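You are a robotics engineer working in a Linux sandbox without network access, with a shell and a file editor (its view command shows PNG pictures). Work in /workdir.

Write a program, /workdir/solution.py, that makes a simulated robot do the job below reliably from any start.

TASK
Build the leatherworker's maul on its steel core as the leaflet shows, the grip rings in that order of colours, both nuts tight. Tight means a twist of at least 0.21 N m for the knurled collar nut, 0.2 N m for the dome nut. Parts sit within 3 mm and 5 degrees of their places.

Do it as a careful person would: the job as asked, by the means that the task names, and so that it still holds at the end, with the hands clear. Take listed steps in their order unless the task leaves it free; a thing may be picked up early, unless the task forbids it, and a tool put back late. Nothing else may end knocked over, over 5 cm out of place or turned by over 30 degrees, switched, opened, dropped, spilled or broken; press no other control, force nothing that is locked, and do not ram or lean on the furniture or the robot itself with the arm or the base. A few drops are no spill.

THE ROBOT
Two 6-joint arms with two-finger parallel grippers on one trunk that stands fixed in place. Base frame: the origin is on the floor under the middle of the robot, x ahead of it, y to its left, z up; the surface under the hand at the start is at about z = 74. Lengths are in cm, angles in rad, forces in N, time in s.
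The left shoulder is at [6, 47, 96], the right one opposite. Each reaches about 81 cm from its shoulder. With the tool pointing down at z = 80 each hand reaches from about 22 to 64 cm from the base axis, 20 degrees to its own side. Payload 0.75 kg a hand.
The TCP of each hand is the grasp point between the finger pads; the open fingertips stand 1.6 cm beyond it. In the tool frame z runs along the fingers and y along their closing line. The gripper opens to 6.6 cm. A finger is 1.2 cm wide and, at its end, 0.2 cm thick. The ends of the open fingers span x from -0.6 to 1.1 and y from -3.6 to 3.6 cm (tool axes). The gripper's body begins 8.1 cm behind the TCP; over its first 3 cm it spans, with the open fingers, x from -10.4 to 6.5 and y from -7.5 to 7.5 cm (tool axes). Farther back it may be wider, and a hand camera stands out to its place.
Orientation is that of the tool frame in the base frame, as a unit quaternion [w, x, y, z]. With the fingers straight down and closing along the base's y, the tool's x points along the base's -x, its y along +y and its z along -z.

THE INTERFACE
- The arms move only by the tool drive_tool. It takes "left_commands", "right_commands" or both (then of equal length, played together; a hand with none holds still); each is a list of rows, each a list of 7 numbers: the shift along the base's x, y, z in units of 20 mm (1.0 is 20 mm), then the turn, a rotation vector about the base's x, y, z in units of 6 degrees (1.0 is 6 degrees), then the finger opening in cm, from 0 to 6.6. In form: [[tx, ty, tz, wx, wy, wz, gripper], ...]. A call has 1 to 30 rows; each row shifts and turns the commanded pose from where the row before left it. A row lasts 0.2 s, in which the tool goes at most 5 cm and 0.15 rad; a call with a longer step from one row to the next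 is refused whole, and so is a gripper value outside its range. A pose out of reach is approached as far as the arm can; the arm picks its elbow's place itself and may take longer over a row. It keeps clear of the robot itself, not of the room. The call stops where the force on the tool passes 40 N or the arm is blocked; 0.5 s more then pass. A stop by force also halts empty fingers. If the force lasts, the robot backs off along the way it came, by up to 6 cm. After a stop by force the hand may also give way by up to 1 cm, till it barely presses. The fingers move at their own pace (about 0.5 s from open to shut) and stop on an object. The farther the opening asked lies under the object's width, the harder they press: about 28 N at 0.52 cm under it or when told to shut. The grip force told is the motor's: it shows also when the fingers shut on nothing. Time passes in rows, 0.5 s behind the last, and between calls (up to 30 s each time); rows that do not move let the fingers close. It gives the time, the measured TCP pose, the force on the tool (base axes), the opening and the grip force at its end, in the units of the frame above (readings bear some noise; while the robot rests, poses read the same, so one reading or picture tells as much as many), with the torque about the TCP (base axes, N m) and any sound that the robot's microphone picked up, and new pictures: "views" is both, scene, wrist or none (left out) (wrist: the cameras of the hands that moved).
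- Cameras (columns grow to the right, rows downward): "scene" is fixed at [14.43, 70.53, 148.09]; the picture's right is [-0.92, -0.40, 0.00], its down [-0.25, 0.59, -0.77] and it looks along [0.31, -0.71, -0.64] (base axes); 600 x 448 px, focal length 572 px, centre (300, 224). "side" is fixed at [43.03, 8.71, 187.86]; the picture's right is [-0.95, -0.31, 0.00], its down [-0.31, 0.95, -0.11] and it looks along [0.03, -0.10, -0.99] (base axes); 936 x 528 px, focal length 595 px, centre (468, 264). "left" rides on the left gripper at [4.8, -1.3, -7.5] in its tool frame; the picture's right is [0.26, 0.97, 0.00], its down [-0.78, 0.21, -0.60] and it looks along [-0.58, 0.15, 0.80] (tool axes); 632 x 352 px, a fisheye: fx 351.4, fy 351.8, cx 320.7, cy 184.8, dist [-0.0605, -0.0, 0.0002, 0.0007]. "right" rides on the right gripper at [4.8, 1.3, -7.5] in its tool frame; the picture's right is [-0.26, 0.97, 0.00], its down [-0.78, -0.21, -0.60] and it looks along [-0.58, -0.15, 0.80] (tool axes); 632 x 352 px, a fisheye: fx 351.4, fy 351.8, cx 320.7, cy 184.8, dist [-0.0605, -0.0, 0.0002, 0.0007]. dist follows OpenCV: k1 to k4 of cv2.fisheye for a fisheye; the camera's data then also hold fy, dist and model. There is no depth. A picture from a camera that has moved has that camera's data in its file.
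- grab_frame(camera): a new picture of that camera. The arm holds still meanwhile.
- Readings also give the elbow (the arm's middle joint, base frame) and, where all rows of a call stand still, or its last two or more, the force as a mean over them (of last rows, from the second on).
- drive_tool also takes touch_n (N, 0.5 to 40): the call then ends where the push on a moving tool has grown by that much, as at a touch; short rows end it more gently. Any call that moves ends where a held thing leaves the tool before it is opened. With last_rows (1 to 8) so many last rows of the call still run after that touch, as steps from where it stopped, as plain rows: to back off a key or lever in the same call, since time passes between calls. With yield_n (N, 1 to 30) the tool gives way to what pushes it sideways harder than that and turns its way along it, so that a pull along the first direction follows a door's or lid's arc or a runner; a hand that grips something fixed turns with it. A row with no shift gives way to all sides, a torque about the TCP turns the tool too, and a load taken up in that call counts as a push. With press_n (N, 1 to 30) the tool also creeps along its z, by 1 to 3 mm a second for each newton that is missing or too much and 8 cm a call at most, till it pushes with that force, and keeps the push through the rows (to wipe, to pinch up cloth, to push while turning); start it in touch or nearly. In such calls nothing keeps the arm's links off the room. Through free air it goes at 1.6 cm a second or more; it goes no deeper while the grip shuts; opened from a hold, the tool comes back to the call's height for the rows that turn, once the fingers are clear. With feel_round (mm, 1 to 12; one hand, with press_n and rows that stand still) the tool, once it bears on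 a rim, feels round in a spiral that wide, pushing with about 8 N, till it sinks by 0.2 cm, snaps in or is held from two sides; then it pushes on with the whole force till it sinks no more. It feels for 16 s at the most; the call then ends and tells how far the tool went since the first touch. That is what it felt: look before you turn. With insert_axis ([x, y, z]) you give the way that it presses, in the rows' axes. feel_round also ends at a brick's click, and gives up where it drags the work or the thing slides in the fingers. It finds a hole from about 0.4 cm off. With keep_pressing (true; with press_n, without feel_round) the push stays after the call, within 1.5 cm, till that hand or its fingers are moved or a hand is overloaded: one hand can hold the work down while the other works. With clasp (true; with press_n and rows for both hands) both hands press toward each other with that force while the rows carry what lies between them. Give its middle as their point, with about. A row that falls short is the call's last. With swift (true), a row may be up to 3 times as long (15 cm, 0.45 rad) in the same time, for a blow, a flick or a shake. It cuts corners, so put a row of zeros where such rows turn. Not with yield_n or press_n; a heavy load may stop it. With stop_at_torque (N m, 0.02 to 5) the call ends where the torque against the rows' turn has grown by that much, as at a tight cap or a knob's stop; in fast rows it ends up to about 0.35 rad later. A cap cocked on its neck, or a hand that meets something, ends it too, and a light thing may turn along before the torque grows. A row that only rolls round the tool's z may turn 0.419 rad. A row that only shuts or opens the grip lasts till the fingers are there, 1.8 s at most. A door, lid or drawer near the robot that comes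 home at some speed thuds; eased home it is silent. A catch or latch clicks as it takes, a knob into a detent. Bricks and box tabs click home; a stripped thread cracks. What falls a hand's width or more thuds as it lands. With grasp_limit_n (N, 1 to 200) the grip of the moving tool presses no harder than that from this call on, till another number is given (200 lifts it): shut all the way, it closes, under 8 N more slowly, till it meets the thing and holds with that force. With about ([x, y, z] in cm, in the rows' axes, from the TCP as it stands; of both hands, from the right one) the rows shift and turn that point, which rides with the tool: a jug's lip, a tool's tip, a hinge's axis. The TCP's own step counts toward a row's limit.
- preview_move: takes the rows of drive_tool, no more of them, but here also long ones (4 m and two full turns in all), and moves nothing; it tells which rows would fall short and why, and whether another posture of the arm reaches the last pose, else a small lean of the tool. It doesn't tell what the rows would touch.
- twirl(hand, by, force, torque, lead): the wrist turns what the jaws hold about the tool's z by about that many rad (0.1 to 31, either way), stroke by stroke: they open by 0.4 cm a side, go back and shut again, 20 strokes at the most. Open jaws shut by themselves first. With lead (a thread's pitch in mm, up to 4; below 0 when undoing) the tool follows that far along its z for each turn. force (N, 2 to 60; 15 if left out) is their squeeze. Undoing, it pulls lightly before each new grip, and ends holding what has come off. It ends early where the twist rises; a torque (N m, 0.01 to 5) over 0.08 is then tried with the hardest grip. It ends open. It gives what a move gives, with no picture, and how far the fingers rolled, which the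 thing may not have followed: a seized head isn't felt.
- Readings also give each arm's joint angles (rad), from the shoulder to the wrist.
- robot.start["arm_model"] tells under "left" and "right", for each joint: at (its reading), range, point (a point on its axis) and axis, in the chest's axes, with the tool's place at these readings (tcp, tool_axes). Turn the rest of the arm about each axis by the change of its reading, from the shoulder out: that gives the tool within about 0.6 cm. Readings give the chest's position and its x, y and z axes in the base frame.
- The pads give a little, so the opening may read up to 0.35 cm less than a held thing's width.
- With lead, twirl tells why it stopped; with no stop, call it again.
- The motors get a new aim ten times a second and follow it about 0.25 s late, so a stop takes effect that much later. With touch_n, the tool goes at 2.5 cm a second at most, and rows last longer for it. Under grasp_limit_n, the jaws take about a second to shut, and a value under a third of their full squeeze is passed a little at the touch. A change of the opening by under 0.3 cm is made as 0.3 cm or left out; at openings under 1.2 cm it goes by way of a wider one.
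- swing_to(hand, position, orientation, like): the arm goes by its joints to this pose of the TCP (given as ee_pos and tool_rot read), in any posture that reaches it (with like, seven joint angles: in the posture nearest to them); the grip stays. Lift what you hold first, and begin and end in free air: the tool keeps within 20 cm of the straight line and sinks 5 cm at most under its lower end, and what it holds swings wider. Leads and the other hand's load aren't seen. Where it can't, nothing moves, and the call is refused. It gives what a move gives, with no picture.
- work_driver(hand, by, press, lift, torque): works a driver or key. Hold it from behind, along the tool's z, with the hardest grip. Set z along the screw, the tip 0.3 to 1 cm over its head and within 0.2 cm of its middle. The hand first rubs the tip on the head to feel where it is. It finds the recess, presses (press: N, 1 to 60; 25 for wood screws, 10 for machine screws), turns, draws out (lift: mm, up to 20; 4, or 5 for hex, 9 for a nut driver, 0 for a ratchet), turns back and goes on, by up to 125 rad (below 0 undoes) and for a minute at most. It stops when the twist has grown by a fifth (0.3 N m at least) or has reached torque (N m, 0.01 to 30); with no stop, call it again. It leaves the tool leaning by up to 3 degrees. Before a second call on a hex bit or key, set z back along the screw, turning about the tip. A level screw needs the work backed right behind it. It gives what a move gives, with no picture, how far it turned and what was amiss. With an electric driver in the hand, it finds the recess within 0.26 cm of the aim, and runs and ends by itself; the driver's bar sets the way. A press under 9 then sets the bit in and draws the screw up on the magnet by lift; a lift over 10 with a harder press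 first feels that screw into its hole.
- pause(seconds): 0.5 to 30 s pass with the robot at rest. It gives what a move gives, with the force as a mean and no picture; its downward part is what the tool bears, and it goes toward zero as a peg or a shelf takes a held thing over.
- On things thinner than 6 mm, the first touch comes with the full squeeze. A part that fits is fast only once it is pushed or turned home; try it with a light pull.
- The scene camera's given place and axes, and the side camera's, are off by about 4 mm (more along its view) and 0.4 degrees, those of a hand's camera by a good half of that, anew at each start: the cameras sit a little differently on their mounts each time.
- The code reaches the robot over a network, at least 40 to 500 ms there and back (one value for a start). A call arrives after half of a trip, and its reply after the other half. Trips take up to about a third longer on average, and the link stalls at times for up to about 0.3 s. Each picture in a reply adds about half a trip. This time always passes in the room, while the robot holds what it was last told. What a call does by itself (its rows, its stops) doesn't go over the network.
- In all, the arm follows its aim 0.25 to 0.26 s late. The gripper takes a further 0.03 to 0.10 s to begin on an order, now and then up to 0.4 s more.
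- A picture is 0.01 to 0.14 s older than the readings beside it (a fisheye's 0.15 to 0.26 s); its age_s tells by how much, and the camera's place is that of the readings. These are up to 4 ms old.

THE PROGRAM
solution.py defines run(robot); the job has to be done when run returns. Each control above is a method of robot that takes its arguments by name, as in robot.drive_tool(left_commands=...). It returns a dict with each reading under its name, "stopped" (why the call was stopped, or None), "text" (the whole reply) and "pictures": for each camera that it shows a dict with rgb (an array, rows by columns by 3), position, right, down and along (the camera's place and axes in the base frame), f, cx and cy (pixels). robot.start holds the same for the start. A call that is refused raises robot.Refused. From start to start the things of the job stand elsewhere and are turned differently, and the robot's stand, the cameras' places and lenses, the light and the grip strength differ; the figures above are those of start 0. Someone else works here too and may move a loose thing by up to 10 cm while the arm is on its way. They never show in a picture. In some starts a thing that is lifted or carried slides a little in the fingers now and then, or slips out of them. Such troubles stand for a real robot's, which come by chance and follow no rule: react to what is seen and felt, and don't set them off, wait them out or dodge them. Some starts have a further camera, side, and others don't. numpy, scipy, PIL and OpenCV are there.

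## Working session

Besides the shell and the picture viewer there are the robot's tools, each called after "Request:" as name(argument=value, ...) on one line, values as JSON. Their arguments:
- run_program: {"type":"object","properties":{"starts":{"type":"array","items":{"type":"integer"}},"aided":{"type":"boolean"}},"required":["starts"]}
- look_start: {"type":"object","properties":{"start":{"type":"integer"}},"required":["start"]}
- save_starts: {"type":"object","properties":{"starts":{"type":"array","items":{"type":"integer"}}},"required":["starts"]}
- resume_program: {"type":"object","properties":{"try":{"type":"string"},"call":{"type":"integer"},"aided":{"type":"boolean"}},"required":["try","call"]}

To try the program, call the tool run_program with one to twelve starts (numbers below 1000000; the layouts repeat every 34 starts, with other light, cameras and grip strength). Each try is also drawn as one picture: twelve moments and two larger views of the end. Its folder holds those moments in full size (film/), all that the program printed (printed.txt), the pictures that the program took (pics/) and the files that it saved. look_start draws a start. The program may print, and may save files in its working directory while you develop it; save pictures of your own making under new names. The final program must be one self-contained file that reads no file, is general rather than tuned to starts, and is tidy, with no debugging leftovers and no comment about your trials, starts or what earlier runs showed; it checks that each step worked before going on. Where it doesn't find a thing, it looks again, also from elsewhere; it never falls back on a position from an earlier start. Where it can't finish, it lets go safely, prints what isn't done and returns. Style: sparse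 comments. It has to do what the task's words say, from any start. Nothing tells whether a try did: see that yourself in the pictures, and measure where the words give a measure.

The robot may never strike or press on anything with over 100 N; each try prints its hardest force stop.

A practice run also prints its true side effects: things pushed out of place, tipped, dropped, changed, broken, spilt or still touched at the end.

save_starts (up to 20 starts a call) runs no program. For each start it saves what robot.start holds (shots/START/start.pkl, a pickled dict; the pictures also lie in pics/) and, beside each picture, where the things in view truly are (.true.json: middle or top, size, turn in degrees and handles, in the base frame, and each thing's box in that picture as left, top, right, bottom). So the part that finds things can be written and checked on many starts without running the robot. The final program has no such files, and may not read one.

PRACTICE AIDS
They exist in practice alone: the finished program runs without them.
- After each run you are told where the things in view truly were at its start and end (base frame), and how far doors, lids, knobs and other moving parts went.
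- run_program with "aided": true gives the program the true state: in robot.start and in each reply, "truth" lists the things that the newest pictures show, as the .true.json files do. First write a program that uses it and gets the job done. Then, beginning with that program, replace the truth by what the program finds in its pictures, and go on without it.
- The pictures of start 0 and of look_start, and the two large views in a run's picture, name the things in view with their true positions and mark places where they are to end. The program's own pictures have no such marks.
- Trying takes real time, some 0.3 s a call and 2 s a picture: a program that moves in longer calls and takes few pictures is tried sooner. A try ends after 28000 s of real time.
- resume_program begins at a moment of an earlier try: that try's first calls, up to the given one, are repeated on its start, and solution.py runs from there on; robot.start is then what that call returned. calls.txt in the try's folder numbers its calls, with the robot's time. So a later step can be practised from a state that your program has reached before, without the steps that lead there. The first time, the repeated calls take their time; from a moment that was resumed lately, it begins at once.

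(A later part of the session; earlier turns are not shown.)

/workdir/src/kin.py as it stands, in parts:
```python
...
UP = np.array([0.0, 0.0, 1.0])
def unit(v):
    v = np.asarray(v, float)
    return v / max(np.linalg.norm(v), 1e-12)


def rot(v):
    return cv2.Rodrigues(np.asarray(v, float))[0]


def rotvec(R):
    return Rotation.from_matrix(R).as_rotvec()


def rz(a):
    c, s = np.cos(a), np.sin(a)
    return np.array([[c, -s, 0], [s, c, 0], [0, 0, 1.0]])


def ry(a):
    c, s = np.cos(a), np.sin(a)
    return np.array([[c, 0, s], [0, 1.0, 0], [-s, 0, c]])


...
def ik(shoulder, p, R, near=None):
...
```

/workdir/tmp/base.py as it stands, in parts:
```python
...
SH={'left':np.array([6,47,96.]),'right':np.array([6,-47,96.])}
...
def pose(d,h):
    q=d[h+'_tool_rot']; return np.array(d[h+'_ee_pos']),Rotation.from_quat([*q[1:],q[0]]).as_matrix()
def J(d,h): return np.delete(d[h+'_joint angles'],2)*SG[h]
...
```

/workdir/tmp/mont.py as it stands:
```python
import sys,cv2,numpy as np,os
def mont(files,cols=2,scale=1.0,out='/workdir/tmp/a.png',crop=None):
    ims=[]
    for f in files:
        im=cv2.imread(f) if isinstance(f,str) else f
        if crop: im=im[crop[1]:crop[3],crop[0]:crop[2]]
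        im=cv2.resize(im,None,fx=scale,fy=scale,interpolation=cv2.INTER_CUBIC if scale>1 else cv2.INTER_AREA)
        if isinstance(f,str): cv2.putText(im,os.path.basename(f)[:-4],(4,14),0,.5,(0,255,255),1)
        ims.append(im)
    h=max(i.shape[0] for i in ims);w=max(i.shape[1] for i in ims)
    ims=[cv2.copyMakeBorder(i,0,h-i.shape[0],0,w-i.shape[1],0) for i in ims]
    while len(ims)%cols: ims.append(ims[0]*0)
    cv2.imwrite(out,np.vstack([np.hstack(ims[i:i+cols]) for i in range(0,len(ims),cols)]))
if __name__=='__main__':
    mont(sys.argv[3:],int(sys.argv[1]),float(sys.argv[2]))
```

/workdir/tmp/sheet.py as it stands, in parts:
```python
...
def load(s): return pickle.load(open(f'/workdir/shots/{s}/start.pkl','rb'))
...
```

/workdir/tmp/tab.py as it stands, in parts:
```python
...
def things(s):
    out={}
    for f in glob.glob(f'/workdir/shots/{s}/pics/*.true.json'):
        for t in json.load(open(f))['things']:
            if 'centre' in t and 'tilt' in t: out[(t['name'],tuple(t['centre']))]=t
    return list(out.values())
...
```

```bash
cd /workdir; ls -la --time-style=full-iso runs/004_start5/log.pkl runs/004_start7/log.pkl; cat > tmp/an2.py <<'E'
import pickle,sys;sys.path.insert(0,'src')
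from kin import *
exec(open('tmp/base.py').read())
np.set_printoptions(precision=0,suppress=True,linewidth=190)
for run in ('004_start5','004_start7'):
    L=pickle.load(open(f'runs/{run}/log.pkl','rb'))
    for j in range(6):
        X=[(Q[j],J(r,h)[j]) for tag,h,C,Q,r in L if tag==f'sweep{j}'];X=np.array(X)*1000
        print(j,'cmd',X[:,0]-X[4,0]) if j==0 else 0
        print(j,'q-c',X[:,1]-X[:,0])
    prev={}
    for tag,h,C,Q,r in L[:-1]:
        q=J(r,h)
        if tag=='rand' and h in prev and run=='004_start5' and h=='right': print(h[0],q*100,'d',(q-prev[h])*100,'e',(q-Q)*1000)
        prev[h]=q
E
python3 tmp/an2.py | head -50
```

```text
-rw-r--r-- 1 agent agent 826635 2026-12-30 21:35:16.714424538 +0000 runs/004_start5/log.pkl
-rw-r--r-- 1 agent agent 825107 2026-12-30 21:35:54.822426146 +0000 runs/004_start7/log.pkl
0 cmd [-80. -60. -40. -20.   0.  20.  40.  60.  80.  70.  60.  50.  40.  30.  20.  10.   0. -10. -20.]
0 q-c [ -8. -12. -11. -12. -14. -12. -14. -13. -14.  -9.  -8. -10.  -9. -11. -10. -10.  -7. -10. -12.]
1 q-c [ 30.  10. -10. -11. -14.  -9. -12.  -9. -13.  -3.   7.  17.  27.  28.  29.  29.  28.  28.  26.]
2 q-c [  2. -18. -11. -14.  -8. -10.  -9. -14. -11.  -1.   6.   7.   8.   6.   4.   0.   3.   6.   4.]
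3 q-c [43. 39. 36. 37. 35. 29. 30. 36. 30. 35. 34. 41. 33. 38. 39. 40. 42. 32. 36.]
4 q-c [26.  6. 12. 13. 14. 15. 12. 13. 10. 20. 22. 25. 28. 26. 27. 26. 26. 25. 27.]
5 q-c [-40. -38. -42. -44. -45. -44. -38. -42. -45. -35. -34. -34. -35. -33. -32. -31. -31. -30. -32.]
r [  13.    7.  209.   23.   89. -105.] d [-47.  -3.  41.  11.  11. -87.] e [-16.  -9. -25.  27.  45. -27.]
r [ 29.   5. 198.   3. 114. -40.] d [ 16.  -2. -11. -19.  25.  65.] e [-18.  23.  -9.  26.  29. -30.]
r [ 32.  21. 178.  16. 104. -78.] d [  3.  16. -20.  13. -10. -38.] e [-18.  -4. -14.  24.  48. -21.]
r [ 62.  17. 183.   3. 100.   0.] d [ 30.  -4.   5. -14.  -4.  78.] e [-17.  20.  -9.  32.   9. -34.]
r [  27.   18.  185.   66.   95. -144.] d [ -35.    1.    2.   64.   -5. -144.] e [-10.  -2. -10.   0.  41.  -2.]
r [ 41.   4. 220. -10.  34.  17.] d [ 14. -14.  35. -76. -61. 161.] e [-17.  10.  -5.  93.  19. -99.]
r [ 49.   8. 183.  32. 100. -89.] d [   8.    3.  -36.   42.   65. -106.] e [-18.  -4.  -6.  19.  33. -14.]
r [ 54.  48. 124.   4. 139. -29.] d [  5.  41. -60. -29.  40.  61.] e [-12.  -6.  -0.  27.  13. -21.]
r [ 24. -14. 216.   8.  64. -12.] d [-30. -63.  93.   4. -75.  17.] e [-13.  11. -13.  42.  29. -49.]
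r [ 47. -18. 211.  -5.  74.  13.] d [ 23.  -3.  -5. -13.  11.  25.] e [-19.  10.   2.  42.  18. -47.]
r [ 24.  18. 190.  12.  99. -76.] d [-23.  36. -21.  16.  25. -89.] e [-12.  -7.  -9.  24.  42. -23.]
r [ 19. -36. 213.  26. 123. -98.] d [ -5. -55.  23.  14.  24. -22.] e [-14.  27. -33.  17.  40. -11.]
r [ 56.  -6. 202.  46.  87. -98.] d [ 37.  30. -12.  20. -36.  -0.] e [-12.  -9. -10.   8.  50.  -7.]
r [  41.  -10.  212.   63.   87. -125.] d [-15.  -4.  10.  16.  -0. -27.] e [-11.  23. -22.   4.  41.  -2.]
r [ 49. -31. 210.  15. 104. -35.] d [  8. -21.  -2. -48.  17.  90.] e [-21.  19. -11.  33.  26. -31.]
r [  18.  -45.  223.   52.  113. -118.] d [-31. -14.  13.  37.   9. -82.] e [-16.  23. -33.  12.  44.  -6.]
r [ 53.  -4. 192.   2.  77.   0.] d [ 35.  40. -31. -50. -36. 118.] e [-15. -15.  -3.  41.  29. -39.]
r [ 35. -21. 241.   9.  77. -26.] d [-18. -16.  49.   7.   1. -26.] e [-16.  -0. -17.  34.  40. -37.]
r [ 56.  24. 170.  -2. 105.  27.] d [ 21.  45. -72. -11.  28.  53.] e [-14. -16.   9.  26.   9. -28.]
r [ 59.  -2. 198.  16.  78. -32.] d [  3. -27.  29.  19. -27. -59.] e [-17.  20. -20.  30.  34. -31.]
r [ 32.  -4. 189.  36.  95. -75.] d [-27.  -2. -10.  19.  16. -43.] e [-13.  22. -11.  20.  39. -12.]
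r [  40.    5.  206.   18.   96. -105.] d [  8.   9.  17. -18.   2. -30.] e [-17.  -9. -30.  24.  54. -25.]
r [  56.    5.  210.   46.   76. -107.] d [ 16.   0.   4.  29. -20.  -2.] e [-19.   1. -26.   7.  59.  -9.]
r [ 52. -12. 218.  22.  90. -72.] d [ -3. -18.   8. -24.  14.  35.] e [-15.  15. -24.  23.  43. -23.]
r [ 24. -11. 196.   9. 103. -24.] d [-29.   2. -22. -13.  13.  49.] e [-13. -12.  -7.  34.  25. -34.]
r [ 65.  14. 196.   4.  86. -10.] d [ 41.  25.   1.  -5. -17.  13.] e [-14. -15.  -0.  28.  30. -28.]
r [ 26. -24. 204.  42. 110. -97.] d [-39. -38.   7.  37.  23. -87.] e [-14.  32. -22.  16.  44. -10.]
r [ 27.   4. 168.  22. 119. -68.] d [  1.  29. -36. -20.   9.  30.] e [-15.   0. -17.  28.  36. -21.]
r [ 60. -18. 238.  -2.  66.  12.] d [ 33. -23.  70. -23. -53.  80.] e [-24.  -8. -10.  53.  35. -70.]
r [ 47.  26. 145.   6. 136. -37.] d [-13.  44. -93.   8.  70. -49.] e [ -9.  -5. -10.  24.  28. -14.]
r [ 39.  42. 146.   7. 122. -75.] d [ -8.  16.   1.   2. -15. -38.] e [ -6.  -3. -25.  18.  43. -12.]
r [ 52.  13. 197.   6.  56.  -7.] d [ 14. -29.  51.  -1. -66.  68.] e [-17.  16. -14.  63.  32. -67.]
r [ 10. -20. 213.  25.  99. -77.] d [-42. -32.  16.  19.  43. -70.] e [-14.  18. -25.  21.  40. -21.]
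r [ 56. -34. 217.   1.  73.   2.] d [ 46. -14.   4. -24. -26.  79.] e [-21.  12. -14.  53.  25. -54.]
r [ 44.  14. 170.   7. 109. -22.] d [-12.  48. -47.   6.  36. -24.] e [ -8. -11.  -4.  23.  26. -15.]
r [ 59.  23. 166.  17. 118. -97.] d [ 15.   8.  -4.  10.   9. -75.] e [-13.  -3. -13.  18.  43. -14.]
r [ 42.  34. 166.   3. 117. -80.] d [-17.  11.  -0. -14.  -1.  18.] e [-10.  -3. -11.  25.  43. -24.]
r [   4.  -14.  232.   42.   81. -117.] d [-38. -48.  66.  39. -36. -37.] e [-10.  11. -24.   3.  56.  -5.]
r [ 33.  28. 165.   4. 121. -63.] d [ 29.  42. -67. -39.  40.  54.] e [-14. -11.   1.  27.  23. -19.]
r [ 53.   8. 189.   1. 106.  11.] d [ 20. -20.  24.  -3. -16.  74.] e [-14.  14.  -9.  27.  18. -25.]
r [ 36.  -8. 198.  39.  86. -77.] d [-17. -16.   9.  39. -20. -88.] e [ -7.  23. -22.  21.  41. -15.]
r [ 31.  20. 182.  14. 102. -76.] d [ -5.  28. -16. -25.  16.   1.] e [-11. -13.  -3.  31.  35. -28.]
r [ 11. -37. 234.  30. 100. -95.] d [-20. -57.  52.  15.  -3. -19.] e [-17.  15. -27.  18.  48. -21.]
```

```bash
cd /workdir; cat > tmp/an3.py <<'E'
import pickle,sys;sys.path.insert(0,'src')
from kin import *
from scipy.optimize import least_squares
exec(open('tmp/base.py').read())
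np.set_printoptions(precision=1,suppress=True,linewidth=190)
def grav(q):
    A=rz(q[0])@ry(q[1]);B=A@ry(q[2]);B2=B@rz(q[3]);R=B2@ry(q[4])
    e=A@[6,0,30.];w=e+B[:,2]*30
    ms=[(e*.65,.8),(e+B[:,2]*15,.75),(w+R[:,2]*9,.85)]
    ax=[(0*e,UP,0),(0*e,A[:,1],0),(e,A[:,1],1),(w,B[:,2],2),(w,B2[:,1],2),(w,R[:,2],2)]
    return np.array([sum(np.cross(c-o,[0,0,-9.81*m])@a for c,m in ms[k:])/100 for o,a,k in ax])
for run,s in (('004_start5',5),('004_start7',7)):
  L=pickle.load(open(f'runs/{run}/log.pkl','rb'));S=pickle.load(open(f'shots/{s}/start.pkl','rb'))
  for hand in ('right','left'):
    D=[];prev=None
    for tag,h,C,Q,r in L:
        if h!=hand: continue
        q=J(r,h)
        if prev is not None and tag=='rand':
            # direction at the end of the Cartesian move
            p0,R0=prev;w=rotvec(C[1]@R0.T);qb=ik(SH[h],C[0]-(C[0]-p0)*.2,rot(-w*.2)@C[1],q);d=Q-qb
            D.append((C,q,np.sign(d),abs(d)>.012,grav(q)))
        prev=C
    def f(x):
        out=[]
        for C,q,sg,ok,g in D:
            e=(q-ik(SH[hand],C[0]+x[:3],C[1]@rot(x[3:6]),q))*1000
            m=-sg*(x[6:12]+x[12:18]*abs(g))+x[18:24]*g
            out.append((e-m)*ok)
        return np.r_[np.ravel(out),x[12:24]*.5]
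    r=least_squares(f,np.zeros(24),loss='soft_l1',f_scale=3);x=r.x
    print(run,hand,'dp mm',x[:3]*10,'dR deg',np.degrees(x[3:6]),'\n band',x[6:12],'band/g',x[12:18],'sag',x[18:24],'rms',np.sqrt((r.fun[:-12].reshape(-1,6)**2).mean(0)),'g',np.mean([d[4] for d in D],0))
    print(' start',S[hand+'_ee_pos'],S[hand+'_tool_rot'])
E
python3 tmp/an3.py
```

```text
004_start5 right dp mm [ 0.5 -0.4 10.3] dR deg [-1.1 -0.5 -0.1] 
 band [2.8 9.7 8.9 4.7 4.7 3.3] band/g [ 0.   1.4 -0.5 -3.  -4.2 -0. ] sag [-0.   3.4  2.4 -2.9  0.9  0. ] rms [1.9 2.3 3.1 2.9 3.6 4.9] g [ 0.   4.7  3.5 -0.1  0.1 -0. ]
 start [27.92, -7.66, 107.55] [-0.002, 0.0, 1.0, -0.004]
004_start5 left dp mm [-1.2 -0.3  8.7] dR deg [ 0.9 -0.7 -0. ] 
 band [ 4.4 13.8 20.7  4.7  3.7  7.4] band/g [ 0.   0.7 -3.9  5.  -0.6 -0. ] sag [-0.   3.5  2.4  5.4  1.   0. ] rms [3.2 1.7 3.5 3.9 3.4 5.3] g [ 0.   4.9  3.3  0.1  0.1 -0. ]
 start [31.57, 16.21, 109.57] [-0.003, 0.001, 1.0, 0.003]
004_start7 right dp mm [-0.9  0.1  6.7] dR deg [-0.9 -0.5  0.1] 
 band [ 3.3  9.6 -4.5  3.   4.9  3.3] band/g [ 0.   1.6  3.1  4.8 -6.   0. ] sag [0.  3.9 0.8 5.4 6.9 0. ] rms [1.6 2.5 2.8 3.1 3.1 4.1] g [ 0.   4.7  3.4 -0.1  0.1  0. ]
 start [29.6, -19.49, 110.83] [-0.002, -0.001, 1.0, -0.003]
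004_start7 left dp mm [ 0.1 -0.5 10.2] dR deg [ 1.2 -0.6  0. ] 
 band [ 3.1 10.   9.4  3.6  3.1  7. ] band/g [ 0.   1.3 -0.4  2.9 -0.2  0. ] sag [0.  3.3 2.5 3.4 0.3 0. ] rms [2.7 1.7 3.6 3.  3.9 3.3] g [ 0.   5.   3.3  0.1  0.1 -0. ]
 start [28.24, 6.66, 105.55] [-0.003, 0.0, 1.0, 0.006]
```

```bash
cd /workdir; cat >> src/kin.py <<'E'


class Cam:
    def __init__(self, pic, R=None, c=None):
        self.pic = pic
        self.R = np.c_[pic["right"], pic["down"], pic["along"]] if R is None else R
        if R is None:
            u, _, vt = np.linalg.svd(self.R)
            self.R = u @ vt
        self.c = np.array(pic["position"], float) if c is None else c
        self.k = pic["dist"] if pic.get("model") == "fisheye" else None
        self.f = np.array([pic["f"], pic.get("fy", pic["f"])])
        self.o = np.array([pic["cx"], pic["cy"]])

    def bent(self, t):
        t2 = t * t
        return t * (1 + t2 * (self.k[0] + t2 * (self.k[1] + t2 * (self.k[2] + t2 * self.k[3]))))

    def project(self, P):
        q = (np.asarray(P, float) - self.c) @ self.R
        if self.k is None:
            return self.o + self.f * q[..., :2] / np.maximum(q[..., 2:], 1e-3)
        r = np.maximum(np.hypot(q[..., 0], q[..., 1]), 1e-9)
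        return self.o + self.f * q[..., :2] * (self.bent(np.arctan2(r, q[..., 2])) / r)[..., None]

    def ray(self, uv):
        m = (np.asarray(uv, float) - self.o) / self.f
        r = np.maximum(np.linalg.norm(m, axis=-1, keepdims=True), 1e-9)
        if self.k is None:
            t = np.arctan(r)
        else:
            t = r.copy()
            for _ in range(6):
                t += r - self.bent(t)
        return np.concatenate([m / r * np.sin(t), np.cos(t)], axis=-1) @ self.R.T

    def on_level(self, uv, z):
        d = self.ray(uv)
        return self.c + d * ((z - self.c[2]) / d[..., 2:])
E
cat > tmp/an4.py <<'E'
import pickle,sys;sys.path.insert(0,'src')
from kin import *
from scipy.optimize import least_squares
exec(open('tmp/base.py').read())
np.set_printoptions(precision=2,suppress=True,linewidth=190)
L=pickle.load(open(f'runs/004_start5/log.pkl','rb'))
r=[l for l in L if l[0]=='rand'][0][4];print(r['truth'][:2] if isinstance(r['truth'],list) else r['truth'].keys(), r['pictures'])
E
python3 tmp/an4.py; ls runs/004_start5/pics | head -20
```

```text
[{'name': 'maul head', 'centre': [61.9, 6.5, 78.5], 'size': [5.6, 5.6, 6.6], 'yaw': 149.0, 'tilt': 0, 'foot_top_z': [75.2, 81.8]}, {'name': 'head plate', 'centre': [42.8, 8.1, 75.6], 'size': [4.6, 4.6, 0.8], 'yaw': 25.0, 'tilt': 0, 'foot_top_z': [75.2, 76.0]}] {'right': {'position': array([ 36.35, -43.79,  95.82]), 'right': array([-0.71,  0.7 ,  0.07]), 'down': array([0.51, 0.44, 0.74]), 'along': array([ 0.48,  0.56, -0.67]), 'f': 351.4, 'cx': 320.7, 'cy': 184.8, 'fy': 351.8, 'dist': array([-0.06, -0.  ,  0.  ,  0.  ]), 'model': 'fisheye', 'age_s': 0.25}}
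000_left.json
000_left.png
000_right.json
000_right.png
000_scene.json
000_scene.png
000_side.json
000_side.png
138_right.json
138_right.png
140_right.json
140_right.png
141_right.json
141_right.png
142_right.json
142_right.png
143_right.json
143_right.png
145_right.json
145_right.png
```

```bash
cd /workdir; python3 - <<'E'
import sys;sys.path.insert(0,'tmp')
from mont import *
P='runs/003_start5/pics/'
def c(f,x,y,w=130,h=130): return cv2.imread(P+f)[y:y+h,x:x+w]
mont([c('051_right.png',260,40),c('053_right.png',290,190),c('054_right.png',265,90),c('058_right.png',205,20),c('062_right.png',205,0),c('066_right.png',200,20),c('078_left.png',260,0),c('058_right.png',10,0,200,150)[::,::]],4,3)
E
```

```text
(no output)
```

View /workdir/tmp/a.png

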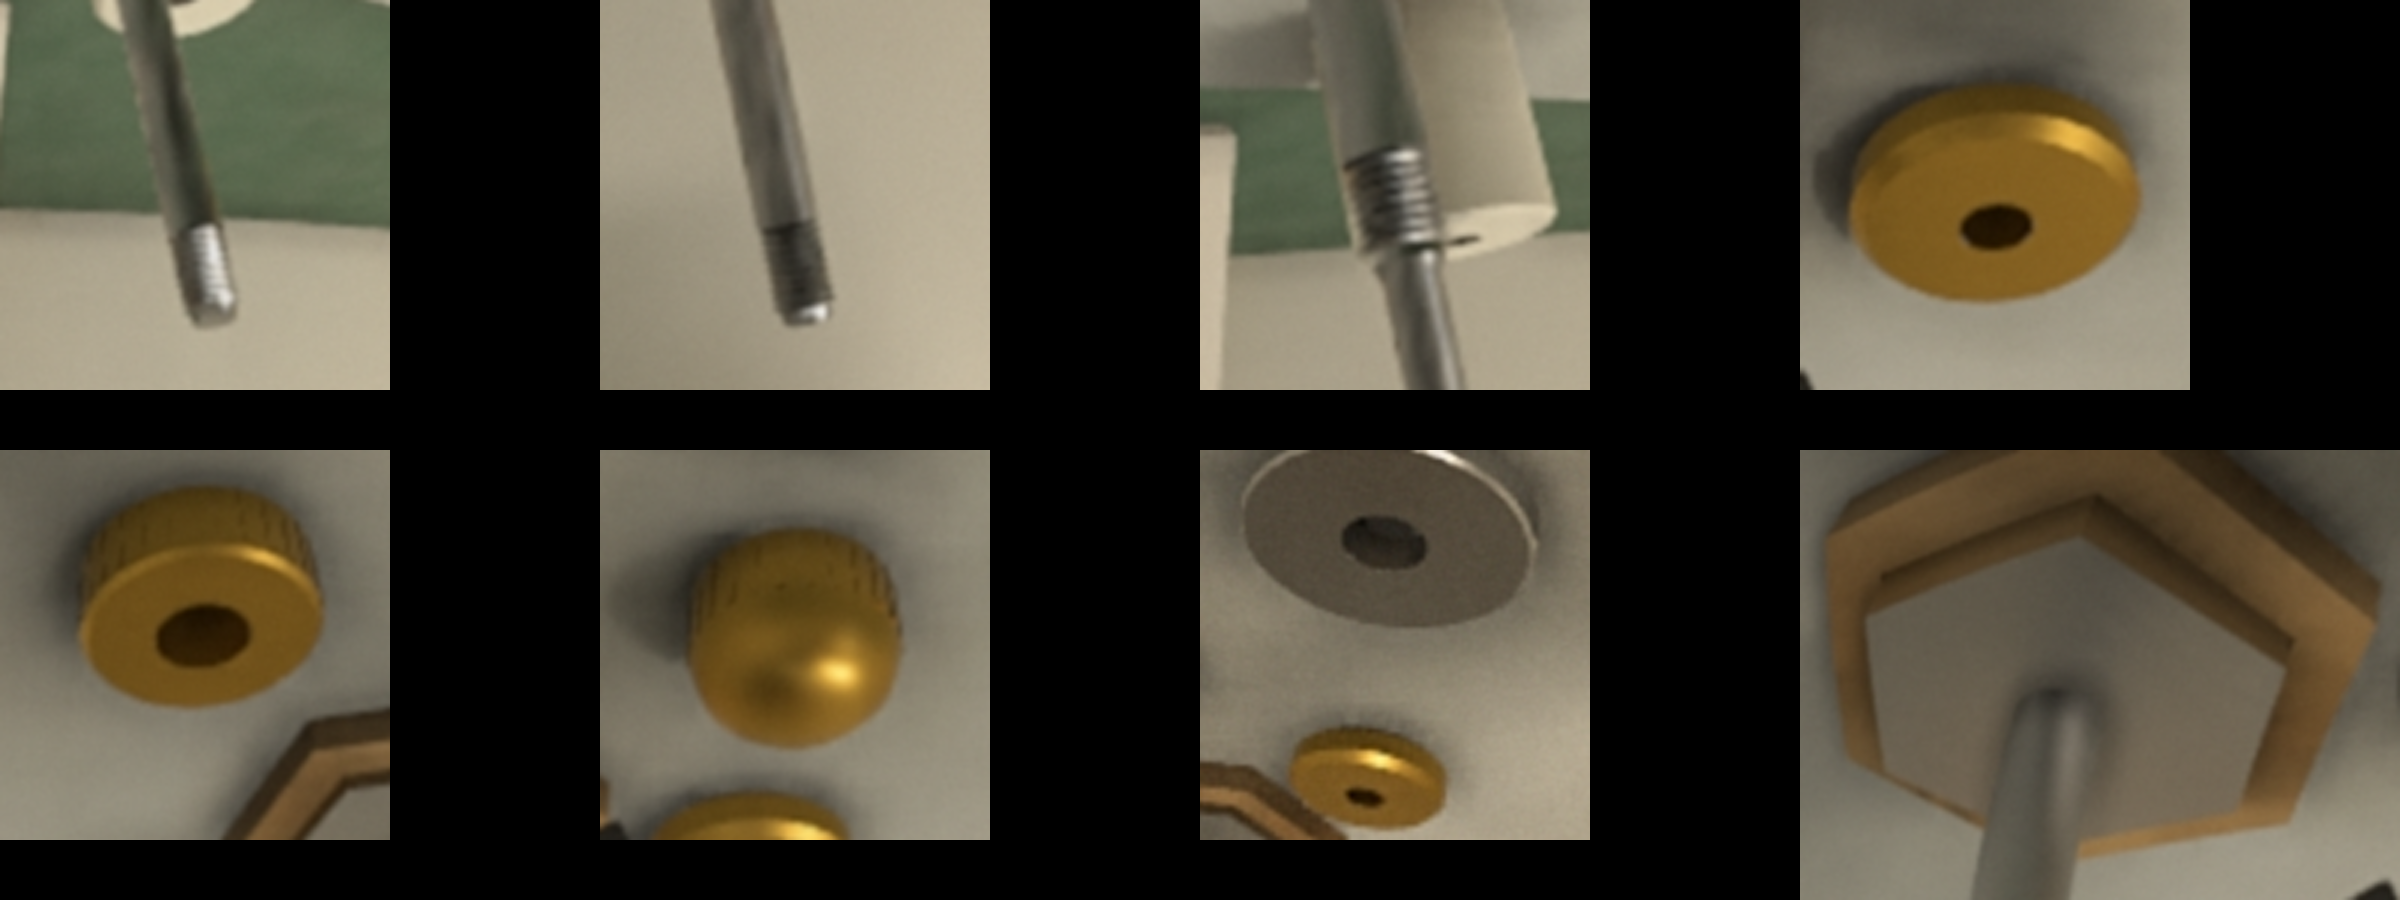

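```bash
cd /workdir; cat > tmp/col.py <<'E'
import pickle,json,sys;sys.path.insert(0,'src')
from kin import *
from collections import defaultdict
np.set_printoptions(precision=2,suppress=True,linewidth=190)
D=defaultdict(list)
for s in range(34):
    d=pickle.load(open(f'shots/{s}/start.pkl','rb'))
    for cam,p in d['pictures'].items():
        T=json.load(open(f'shots/{s}/pics/000_{cam}.true.json'))['things'];im=p['rgb'].astype(float);H,W=im.shape[:2]
        C=Cam(p);uv=np.stack(np.meshgrid(np.arange(0,W,3),np.arange(0,H,3)),-1);P=C.on_level(uv,75.2)
        core=[t for t in T if t['name']=='maul core' and 'centre' in t]
        if not core: continue
        c=core[0]['centre'];px=im[::3,::3]
        m=(abs(P[...,0]-c[0]-2)<11)&(abs(P[...,1]-c[1])<34)&(px.mean(2)>85)
        if m.sum()<100: continue
        white=np.median(px[m],0)
        mm=(P[...,0]>c[0]-22)&(P[...,0]<c[0]-15)&(abs(P[...,1]-c[1])<30)&(px.mean(2)>55)
        if mm.sum()>50: D['mat'].append(np.median(px[mm],0)/white)
        D['white/255'].append(white/255)
        for t in T:
            if 'box' not in t or 'size' not in t or t['name'] in('maul board','maul core'): continue
            b=t['box']
            if min(b)<=0 or b[2]>=W or b[3]>=H: continue
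            a=np.linspace(0,6.28,24);u=np.c_[(b[0]+b[2]-1)/2+(b[2]-b[0])*.28*np.cos(a),(b[1]+b[3]-1)/2+(b[3]-b[1])*.28*np.sin(a)].round().astype(int)
            v=np.median(im[u[:,1],u[:,0]],0)/white;n=t['name']
            if 'ring' in n: n='ring%.1f'%t['size'][0]+('' if t['size'][0]<3.3 else 'red' if v[1]/v[0]<.55 else 'beige')
            D[n].append(v)
for n,v in sorted(D.items()):
    v=np.array(v);l=np.log(v);f=np.c_[l.mean(1),l[:,0]-l[:,1],l[:,1]-l[:,2]]
    print('%-20s'%n,len(v),'L',np.percentile(f[:,0],[3,15,50,85,97]),'r-g',np.percentile(f[:,1],[3,15,50,85,97]),'g-b',np.percentile(f[:,2],[3,15,50,85,97]))
E
python3 tmp/col.py
```

```text
brass pommel         108 L [-1.22 -0.95 -0.8  -0.58 -0.37] r-g [0.2  0.23 0.26 0.29 0.3 ] g-b [0.74 0.8  0.9  0.97 1.04]
dome nut             107 L [-1.15 -0.98 -0.87 -0.78 -0.69] r-g [0.16 0.22 0.26 0.28 0.3 ] g-b [0.48 0.74 0.96 1.04 1.21]
head plate           117 L [-0.81 -0.68 -0.36 -0.03  0.24] r-g [-0.03  0.    0.02  0.06  0.09] g-b [-0.05 -0.02  0.01  0.05  0.07]
knurled collar nut   115 L [-1.26 -1.07 -0.82 -0.53 -0.2 ] r-g [0.2  0.23 0.26 0.28 0.31] g-b [0.61 0.76 0.87 1.   1.2 ]
mat                  131 L [-0.69 -0.66 -0.59 -0.52 -0.49] r-g [-0.19 -0.18 -0.17 -0.16 -0.13] g-b [0.1  0.12 0.14 0.15 0.15]
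maul head            109 L [-0.46 -0.2   0.01  0.22  0.27] r-g [-0.02  0.01  0.02  0.03  0.04] g-b [0.02 0.04 0.05 0.07 0.09]
ring3.0              219 L [-1.53 -1.38 -1.19 -1.01 -0.77] r-g [0.   0.03 0.05 0.07 0.08] g-b [-0.04 -0.03 -0.01  0.01  0.05]
ring3.2              236 L [-1.24 -1.06 -0.89 -0.72 -0.59] r-g [0.16 0.29 0.34 0.38 0.4 ] g-b [0.11 0.2  0.27 0.33 0.37]
ring3.4beige         329 L [-0.74 -0.42 -0.25 -0.16 -0.11] r-g [0.17 0.24 0.26 0.28 0.31] g-b [0.11 0.39 0.44 0.47 0.5 ]
ring3.4red           193 L [-1.21 -1.03 -0.9  -0.72 -0.65] r-g [0.65 0.72 0.81 0.89 0.94] g-b [0.03 0.05 0.08 0.11 0.15]
white/255            132 L [-0.62 -0.54 -0.43 -0.32 -0.21] r-g [-0.04  0.01  0.04  0.07  0.09] g-b [0.03 0.06 0.08 0.12 0.14]
```

```bash
cd /workdir; cat > src/vis.py <<'E'


def drum(radius, height, bevel, top_bevel=None):
    t, h = bevel if top_bevel is None else top_bevel, height / 2
    return [(radius - bevel, -h), (radius, bevel - h), (radius, h - t), (radius - t, h)]


class Kind:
    """A round part: its rims (radius, height over its middle), its bore and its colour."""

    def __init__(self, name, rims, bore, colour):
        self.name, self.rims, self.bore, self.colour = name, np.array(rims), bore, colour
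        self.radius, self.half = self.rims[:, 0].max(), self.rims[-1, 1]


DOME_RIMS = [(1.24, -1.05), (1.3, -0.99)] + [(1.3 * np.cos(a), 0.05 + np.sin(a)) for a in np.linspace(0, 1.5, 7)]
KINDS = {k.name: k for k in [
    Kind("head", drum(2.8, 6.6, 0.15), 0.68, "pale"),
    Kind("plate", drum(2.3, 0.8, 0.08), 0.66, "pale"),
    Kind("collar nut", drum(1.6, 1.4, 0.08), 0.62, "brass"),
    Kind("black ring", drum(1.5, 1.1, 0.06), 0.46, "black"),
    Kind("brown ring", drum(1.6, 1.1, 0.06), 0.46, "brown"),
    Kind("beige ring", drum(1.7, 1.1, 0.06), 0.46, "beige"),
    Kind("red ring", drum(1.7, 1.1, 0.06), 0.46, "red"),
    Kind("pommel", drum(1.8, 0.9, 0.06, 0.22), 0.45, "brass"),
    Kind("dome nut", DOME_RIMS, 0.42, "brass")]}

# log lightness, log red/green, log green/blue against the board's grey: middle and spread
COLOURS = {
    "pale": ([-0.15, 0.01, 0.03], [0.42, 0.06, 0.08]),
    "mat": ([-0.65, -0.17, 0.14], [0.35, 0.05, 0.07]),
    "black": ([-1.35, 0.04, 0.0], [0.33, 0.08, 0.09]),
    "brown": ([-1.0, 0.35, 0.27], [0.3, 0.08, 0.1]),
    "beige": ([-0.35, 0.27, 0.45], [0.27, 0.06, 0.09]),
    "red": ([-0.95, 0.78, 0.08], [0.35, 0.16, 0.1]),
    "brass": ([-0.8, 0.26, 0.92], [0.45, 0.07, 0.2])}
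ANGLES = np.linspace(0, 2 * np.pi, 48, endpoint=False)


def sample(image, uv):
    flat = uv.reshape(-1, 2).astype(np.float32)
    n = len(flat)
    flat = np.pad(flat, ((0, -n % 256), (0, 0))).reshape(-1, 256, 2)
    out = cv2.remap(image, flat, None, cv2.INTER_LINEAR, borderMode=cv2.BORDER_REPLICATE)
    return out.reshape(-1, *image.shape[2:])[:n].reshape(uv.shape[:-1] + image.shape[2:])


def across(axis):
    u = unit(np.cross(axis, [1.0, 0, 0] if abs(axis[0]) < 0.8 else [0, 1.0, 0]))
    return u, np.cross(axis, u)


class View:
    """A picture with its camera, its colour classes and its edges."""

    def __init__(self, pic, cam, white):
        self.cam, self.rgb = cam, pic["rgb"]
        self.size = np.array(self.rgb.shape[1::-1])
        image = cv2.GaussianBlur(self.rgb.astype(np.float32), (0, 0), 0.7) / np.float32(white)
        log = np.log(image + 0.01)
        self.tone = np.dstack([log.mean(2), log[..., 0] - log[..., 1], log[..., 1] - log[..., 2]])
        cost = {c: (((self.tone - np.float32(m)) / np.float32(s)) ** 2).sum(2) for c, (m, s) in COLOURS.items()}
        cost["black"] = np.where(self.tone[..., 0] < -1.5, np.minimum(cost["black"], 3), cost["black"])
        odds = {c: 1 / (1 + v / 6) ** 4 for c, v in cost.items()}
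        total = sum(odds.values()) + 0.002
        self.like = {c: (v / total).astype(np.float32) for c, v in odds.items()}
        r, g, b = cv2.split(image)
        self.mix = np.dstack([(r + g + b) / 3, (r - g) * 1.3, g - b])
        gx = cv2.Sobel(self.mix, cv2.CV_32F, 1, 0, scale=0.125)
        gy = cv2.Sobel(self.mix, cv2.CV_32F, 0, 1, scale=0.125)
        level = (cv2.blur(self.mix[..., 0], (5, 5)) + 0.15) ** 2
        self.tensor = np.dstack([(gx * gx).sum(2) / level, (gx * gy).sum(2) / level, (gy * gy).sum(2) / level])

    def inside(self, uv, margin=2):
        return ((uv >= margin) & (uv <= self.size - 1 - margin)).all(-1)

    def edge(self, uv, n):
        """Strength of an edge with normal n, less what runs across it."""
        t = sample(self.tensor, uv)
        along = t[..., 0] * n[..., 0] ** 2 + 2 * t[..., 1] * n[..., 0] * n[..., 1] + t[..., 2] * n[..., 1] ** 2
        return np.sqrt(np.maximum(along - 3 * (t[..., 0] + t[..., 2] - along), 0))


def outline(cam, kind, centre, axis, count=56):
    """Points of a part's outline and of its bore's rim, their normals in the picture, and which are the bore's."""
    u, v = across(axis)
    circle = np.outer(np.cos(ANGLES), u) + np.outer(np.sin(ANGLES), v)
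    P = (kind.rims[:, 0, None, None] * circle + kind.rims[:, 1, None, None] * axis).reshape(-1, 3) + centre
    sight = unit(centre - cam.c)
    d = P - cam.c
    flat = d @ np.array(across(sight)).T / np.maximum(d @ sight, 0.5)[:, None] * 1000
    hull = cv2.convexHull(flat.astype(np.float32), returnPoints=False)[:, 0]
    hull = np.r_[hull, hull[0]]
    s = np.r_[0, np.cumsum(np.linalg.norm(np.diff(flat[hull], axis=0), axis=1))]
    at = np.linspace(0, s[-1], count, endpoint=False)
    loops = [np.stack([np.interp(at, s, P[hull, i]) for i in range(3)], 1)]
    facing = -sight @ axis
    if abs(facing) > 0.2 + kind.half / np.linalg.norm(centre - cam.c) and (facing < 0 or kind.name != "dome nut"):
        loops.append(centre + np.sign(facing) * kind.half * axis + kind.bore * circle[::3])
    normals = []
    for loop in loops:
        uv = cam.project(loop)
        n = (np.roll(uv, -1, 0) - np.roll(uv, 1, 0))[:, ::-1] * [1, -1]
        n /= np.maximum(np.linalg.norm(n, axis=1, keepdims=True), 1e-9)
        normals.append(n * np.sign(((uv - uv.mean(0)) * n).sum()))
    P = np.vstack(loops)
    return P, np.vstack(normals), np.arange(len(P)) >= count


def evidence(view, kind, uv, n, bore):
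    """How well each place looks like that stretch of the part's outline, from 0 to 1, and the edge's strength."""
    e = view.edge(uv, n)
    own = view.like[kind.colour]
    within, beyond = sample(own, uv - 2 * n), sample(own, uv + 2 * n)
    darker = sample(view.tone[..., 0], uv + 1.5 * n) - sample(view.tone[..., 0], uv - 1.5 * n)
    gate = within if kind.colour == "pale" else np.sqrt(within) * (1 - 0.85 * beyond)
    gate = np.where(bore, np.clip(darker * 8, 0, 1) * np.sqrt(beyond), gate)
    return gate * e / (e + 0.025) * view.inside(uv), e * np.sqrt(gate)


def slide(view, kind, centre, axis, reach):
    """The middle, shifted across the line of sight by up to reach pixels, at which the outline fits best."""
    cam = view.cam
    P, n, bore = outline(cam, kind, centre, axis, 40)
    steps = np.arange(-reach, reach + 0.1, 1.5)
    shifts = np.stack(np.meshgrid(steps, steps), -1).reshape(-1, 1, 2)
    score = evidence(view, kind, cam.project(P) + shifts, n, bore)[0].mean(1)
    best = shifts[np.argmax(score * (1 - 0.15 * (shifts[:, 0] ** 2).sum(1) / reach ** 2)), 0]
    return cam.c + cam.ray(cam.project(centre) + best) * np.linalg.norm(centre - cam.c)


class Fit:
    def __init__(self, kind, centre, axis, score, seen):
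        self.kind, self.centre, self.axis, self.score, self.seen = kind, centre, axis, score, seen


def fit_part(view, kind, centre, axis, sure=None, axis_spread=0.1, reach=(5, 4, 3, 2, 2, 1.5), anchor=None):
    """Fit a part's middle and axis to the edges. sure is the 3 x 3 weight that ties the middle to the anchor."""
    cam = view.cam
    anchor, first_axis = centre if anchor is None else anchor, axis
    sure = np.eye(3) * 0.3 if sure is None else sure
    for span in reach:
        P, n, bore = outline(cam, kind, centre, axis)
        uv = cam.project(P)
        t = np.linspace(-span - 0.5, span + 0.5, int(4 * span) + 3)
        good, strength = evidence(view, kind, uv[:, None] + t[:, None] * n[:, None], n[:, None], bore[:, None])
        rows = np.arange(len(P))
        k = 1 + np.argmax((strength * np.exp(-0.5 * (t / span) ** 2))[:, 1:-1], 1)
        e = view.edge(uv[:, None] + t[:, None] * n[:, None], n[:, None])
        for _ in range(2):
            k = np.clip(k + (e[rows, k + 1] > e[rows, k]) - (e[rows, k - 1] > e[rows, k]) * 1, 1, len(t) - 2)
        a, b, c = e[rows, k - 1], e[rows, k], e[rows, k + 1]
        off = t[k] + np.clip(0.5 * (a - c) / np.minimum(a - 2 * b + c, -1e-6), -1, 1) * (t[1] - t[0])
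        weight = good[rows, k] * (b >= np.maximum(a, c))
        if kind.colour != "black":
            weight *= bore | (sample(view.tone[..., 0], uv + (off[:, None] + 2.5) * n) > -1.45)
        u, v = across(axis)
        moves = [np.broadcast_to(d, P.shape) for d in np.eye(3)] + [np.cross(d, P - centre) for d in (u, v)]
        A = np.stack([((cam.project(P + 0.01 * m) - uv) * n).sum(1) / 0.01 for m in moves], 1)
        tie = np.zeros((5, 5))
        tie[:3, :3], tie[3, 3], tie[4, 4] = sure, 1 / axis_spread, 1 / axis_spread
        turn = np.cross(axis, first_axis)
        pull = tie @ np.r_[anchor - centre, turn @ u, turn @ v]
        x = np.zeros(5)
        for scale in (span, span / 2, max(span / 3, 0.5)):
            w = np.sqrt(weight) / (1 + ((off - A @ x) / scale / 1.5) ** 2)
            x = np.linalg.lstsq(np.vstack([A * w[:, None], tie]), np.r_[off * w, pull], rcond=None)[0]
        centre, axis = centre + x[:3], rot(x[3] * u + x[4] * v) @ axis
    hit = weight * np.exp(-0.5 * ((off - A @ x) / 0.8) ** 2)
    hidden = ~view.inside(uv) | (~bore & (sample(view.tone[..., 0], uv + 3 * n) < -1.45))
    return Fit(kind, centre, axis, hit[~hidden].sum() / max((~hidden).sum(), 0.4 * len(P)), 1 - hidden.mean())
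E
cat > tmp/dbg.py <<'E'
import sys,pickle,json,glob,os
sys.path.insert(0,'/workdir/tmp')
for f in ('kin','vis'): exec(open(f'/workdir/src/{f}.py').read())
exec(open('/workdir/tmp/base.py').read())
from mont import mont
from scipy.optimize import least_squares
np.set_printoptions(precision=2,suppress=True,linewidth=190)
def loadpic(f):
    p=json.load(open(f[:-4]+'.json'));p={k:(np.array(v) if isinstance(v,list) else v) for k,v in p.items()};p['rgb']=cv2.imread(f)[:,:,::-1].copy();return p
def draw(im,cam,kind,c,a,col=(0,255,0),s=1):
    P,n,b=outline(cam,kind,c,a)
    for u in cam.project(P): cv2.circle(im,tuple(((u+.5)*s*16-8).astype(int)),max(8,int(5*s)),col,-1,cv2.LINE_AA,4)
def simple_white(pic):
    C=Cam(pic);H,W=pic['rgb'].shape[:2];uv=np.stack(np.meshgrid(np.arange(0,W,3),np.arange(0,H,3)),-1);P=C.on_level(uv,75.2);px=pic['rgb'][::3,::3].astype(float)
    m=(abs(P[...,0]-53)<11)&(abs(P[...,1]+8)<30)&(px.mean(2)>85)&(px[...,0]>px[...,1]*.92)&(C.ray(uv)[...,2]<0)
    return np.median(px[m],0) if m.sum()>30 else np.array([165,160,150.])
def tkinds(t):
    n=t['name']
    if 'ring' in n: return {3.0:['black ring'],3.2:['brown ring'],3.4:['red ring','beige ring']}.get(t['size'][0],[])
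    return {'maul head':['head'],'head plate':['plate'],'brass pommel':['pommel'],'knurled collar nut':['collar nut'],'dome nut':['dome nut']}.get(n,[])
E
cat > tmp/an5.py <<'E'
exec(open('/workdir/tmp/dbg.py').read())
import time
from tab import things
out={}
for run,s in (('004_start5',5),('004_start7',7)):
    L=[l for l in pickle.load(open(f'runs/{run}/log.pkl','rb')) if l[0]=='rand']
    F=sorted(f for f in glob.glob(f'runs/{run}/pics/*.png') if '000_' not in f)
    T=[t for t in things(s) if tkinds(t)];res=[];ims=[]
    for f,(tag,h,C,Q,r) in zip(F,L):
        pic=loadpic(f);cam=Cam(pic);V=View(pic,cam,simple_white(pic))
        best=(-1,)
        TT=[t for t in T if 'head' not in t['name']];P=np.array([t['centre'] for t in TT])
        maps=[cv2.GaussianBlur(sum(V.like[KINDS[k].colour] for k in tkinds(t))*(V.tone[...,0]>-1.6 if t['size'][0]==3 else 1).astype(np.float32) if t['size'][0]==3 else sum(V.like[KINDS[k].colour] for k in tkinds(t)),(0,0),5)*(0.3 if t['size'][0]==3 else 1) for t in TT]
        g=np.radians(np.arange(-7,7.1,1));W=np.stack(np.meshgrid(g,g,g),-1).reshape(-1,3);Rs=Rotation.from_rotvec(W).as_matrix()
        U=cam.project(np.einsum('nji,kj->nki',Rs,P-cam.c)+cam.c)
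        sc=sum(sample(m,U[:,i])*V.inside(U[:,i]) for i,m in enumerate(maps))-(W**2).sum(1)*10
        cam=V.cam=Cam(pic,Rs[sc.argmax()]@cam.R,cam.c)
        for it in range(3):
            obs=[]
            for t in T:
                c=np.array(t['centre'])
                if not V.inside(cam.project(c),8): continue
                fs=[fit_part(V,KINDS[k],slide(V,KINDS[k],c,UP,12 if it==0 else 4),UP,np.diag([.1,.1,30]),.005,anchor=c) for k in tkinds(t)]
                ft=max(fs,key=lambda x:x.score)
                if ft.score>.35 and ft.seen>.75: obs.append((c,cam.project(ft.centre),ft))
            if len(obs)<3: break
            Pw=np.array([o[0] for o in obs]);U=np.array([o[1] for o in obs]);c0=Cam(pic)
            fn=lambda x:np.r_[(Cam(pic,rot(x[:3])@c0.R,c0.c+x[3:]).project(Pw)-U).ravel(),x[3:]*.3]
            rr=least_squares(fn,np.r_[rotvec(cam.R@c0.R.T),cam.c-c0.c],loss='cauchy',f_scale=1);x=rr.x
            cam=V.cam=Cam(pic,rot(x[:3])@c0.R,c0.c+x[3:])
        if len(obs)>=3:
            res.append((h,J(r,h),Q,pose(r,h),c0.R,c0.c,Pw,U,x,{k:v for k,v in pic.items() if k!='rgb'}))
            if s==5 and len(res)%3==0: print(f[-13:-4],len(obs),'rot',np.degrees(x[:3]),'dc',x[3:],'res %.2f'%np.median(abs(rr.fun)),'score %.2f'%np.mean([o[2].score for o in obs]))
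        im=pic['rgb'][:,:,::-1].copy()
        for t in T: draw(im,cam,KINDS[tkinds(t)[0]],np.array(t['centre']),UP)
        ims.append(im)
    out[s]=res
    if s==5: mont(ims[0:60:15],2,1.3)
pickle.dump(out,open('tmp/pnp.pkl','wb'))
E
time python3 tmp/an5.py
```

```text
143_right 9 rot [-0.22  1.04 -2.31] dc [-0.9  -0.19  0.1 ] res 0.29 score 0.50
147_right 4 rot [-0.45 -0.64 -2.71] dc [-0.88  0.38  0.09] res 0.15 score 0.52
151_right 5 rot [-0.05  0.12 -2.39] dc [-0.63  0.14  0.13] res 0.15 score 0.48
155_right 11 rot [-0.15  1.34 -2.15] dc [-0.63 -0.19  0.09] res 0.23 score 0.50
159_right 8 rot [ 0.54  1.01 -2.15] dc [-0.3   0.35  0.36] res 0.25 score 0.51
162_right 5 rot [ 0.29  0.25 -2.27] dc [-0.81  0.15 -0.05] res 0.21 score 0.57
166_right 10 rot [-0.26  0.77 -2.31] dc [-0.7  -0.2   0.12] res 0.21 score 0.49
170_right 5 rot [-0.06  0.22 -2.38] dc [-0.61  0.17  0.27] res 0.18 score 0.52
173_right 4 rot [ 0.38  0.24 -2.26] dc [-0.52  0.3   0.22] res 0.09 score 0.49
177_right 7 rot [ 0.77  0.02 -2.19] dc [-0.82  0.29 -0.07] res 0.09 score 0.55
181_right 6 rot [ 0.16 -0.07 -2.6 ] dc [-0.79  0.36  0.09] res 0.23 score 0.51
184_right 5 rot [ 0.47  0.5  -2.12] dc [-0.56  0.22 -0.26] res 0.10 score 0.43
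188_right 8 rot [ 0.2   0.84 -2.44] dc [-0.87  0.04 -0.  ] res 0.16 score 0.54
191_right 7 rot [-0.28  0.41 -2.54] dc [-0.87  0.03  0.11] res 0.26 score 0.51
/196_left 10 rot [-0.75 -0.92  1.41] dc [ 0.67  0.05 -0.09] res 0.11 score 0.58
/200_left 10 rot [-0.95 -0.74  1.2 ] dc [ 0.6   0.09 -0.11] res 0.17 score 0.58
/204_left 11 rot [-1.73 -0.38  0.39] dc [ 0.46 -0.15 -0.21] res 0.05 score 0.63
/208_left 10 rot [-1.71 -0.54  0.36] dc [ 0.35  0.12 -0.29] res 0.10 score 0.64
/212_left 4 rot [-1.68 -0.59  0.01] dc [ 0.09  0.61 -0.14] res 0.09 score 0.60
real	1m14.775s
user	1m14.089s
sys	0m0.301s
```

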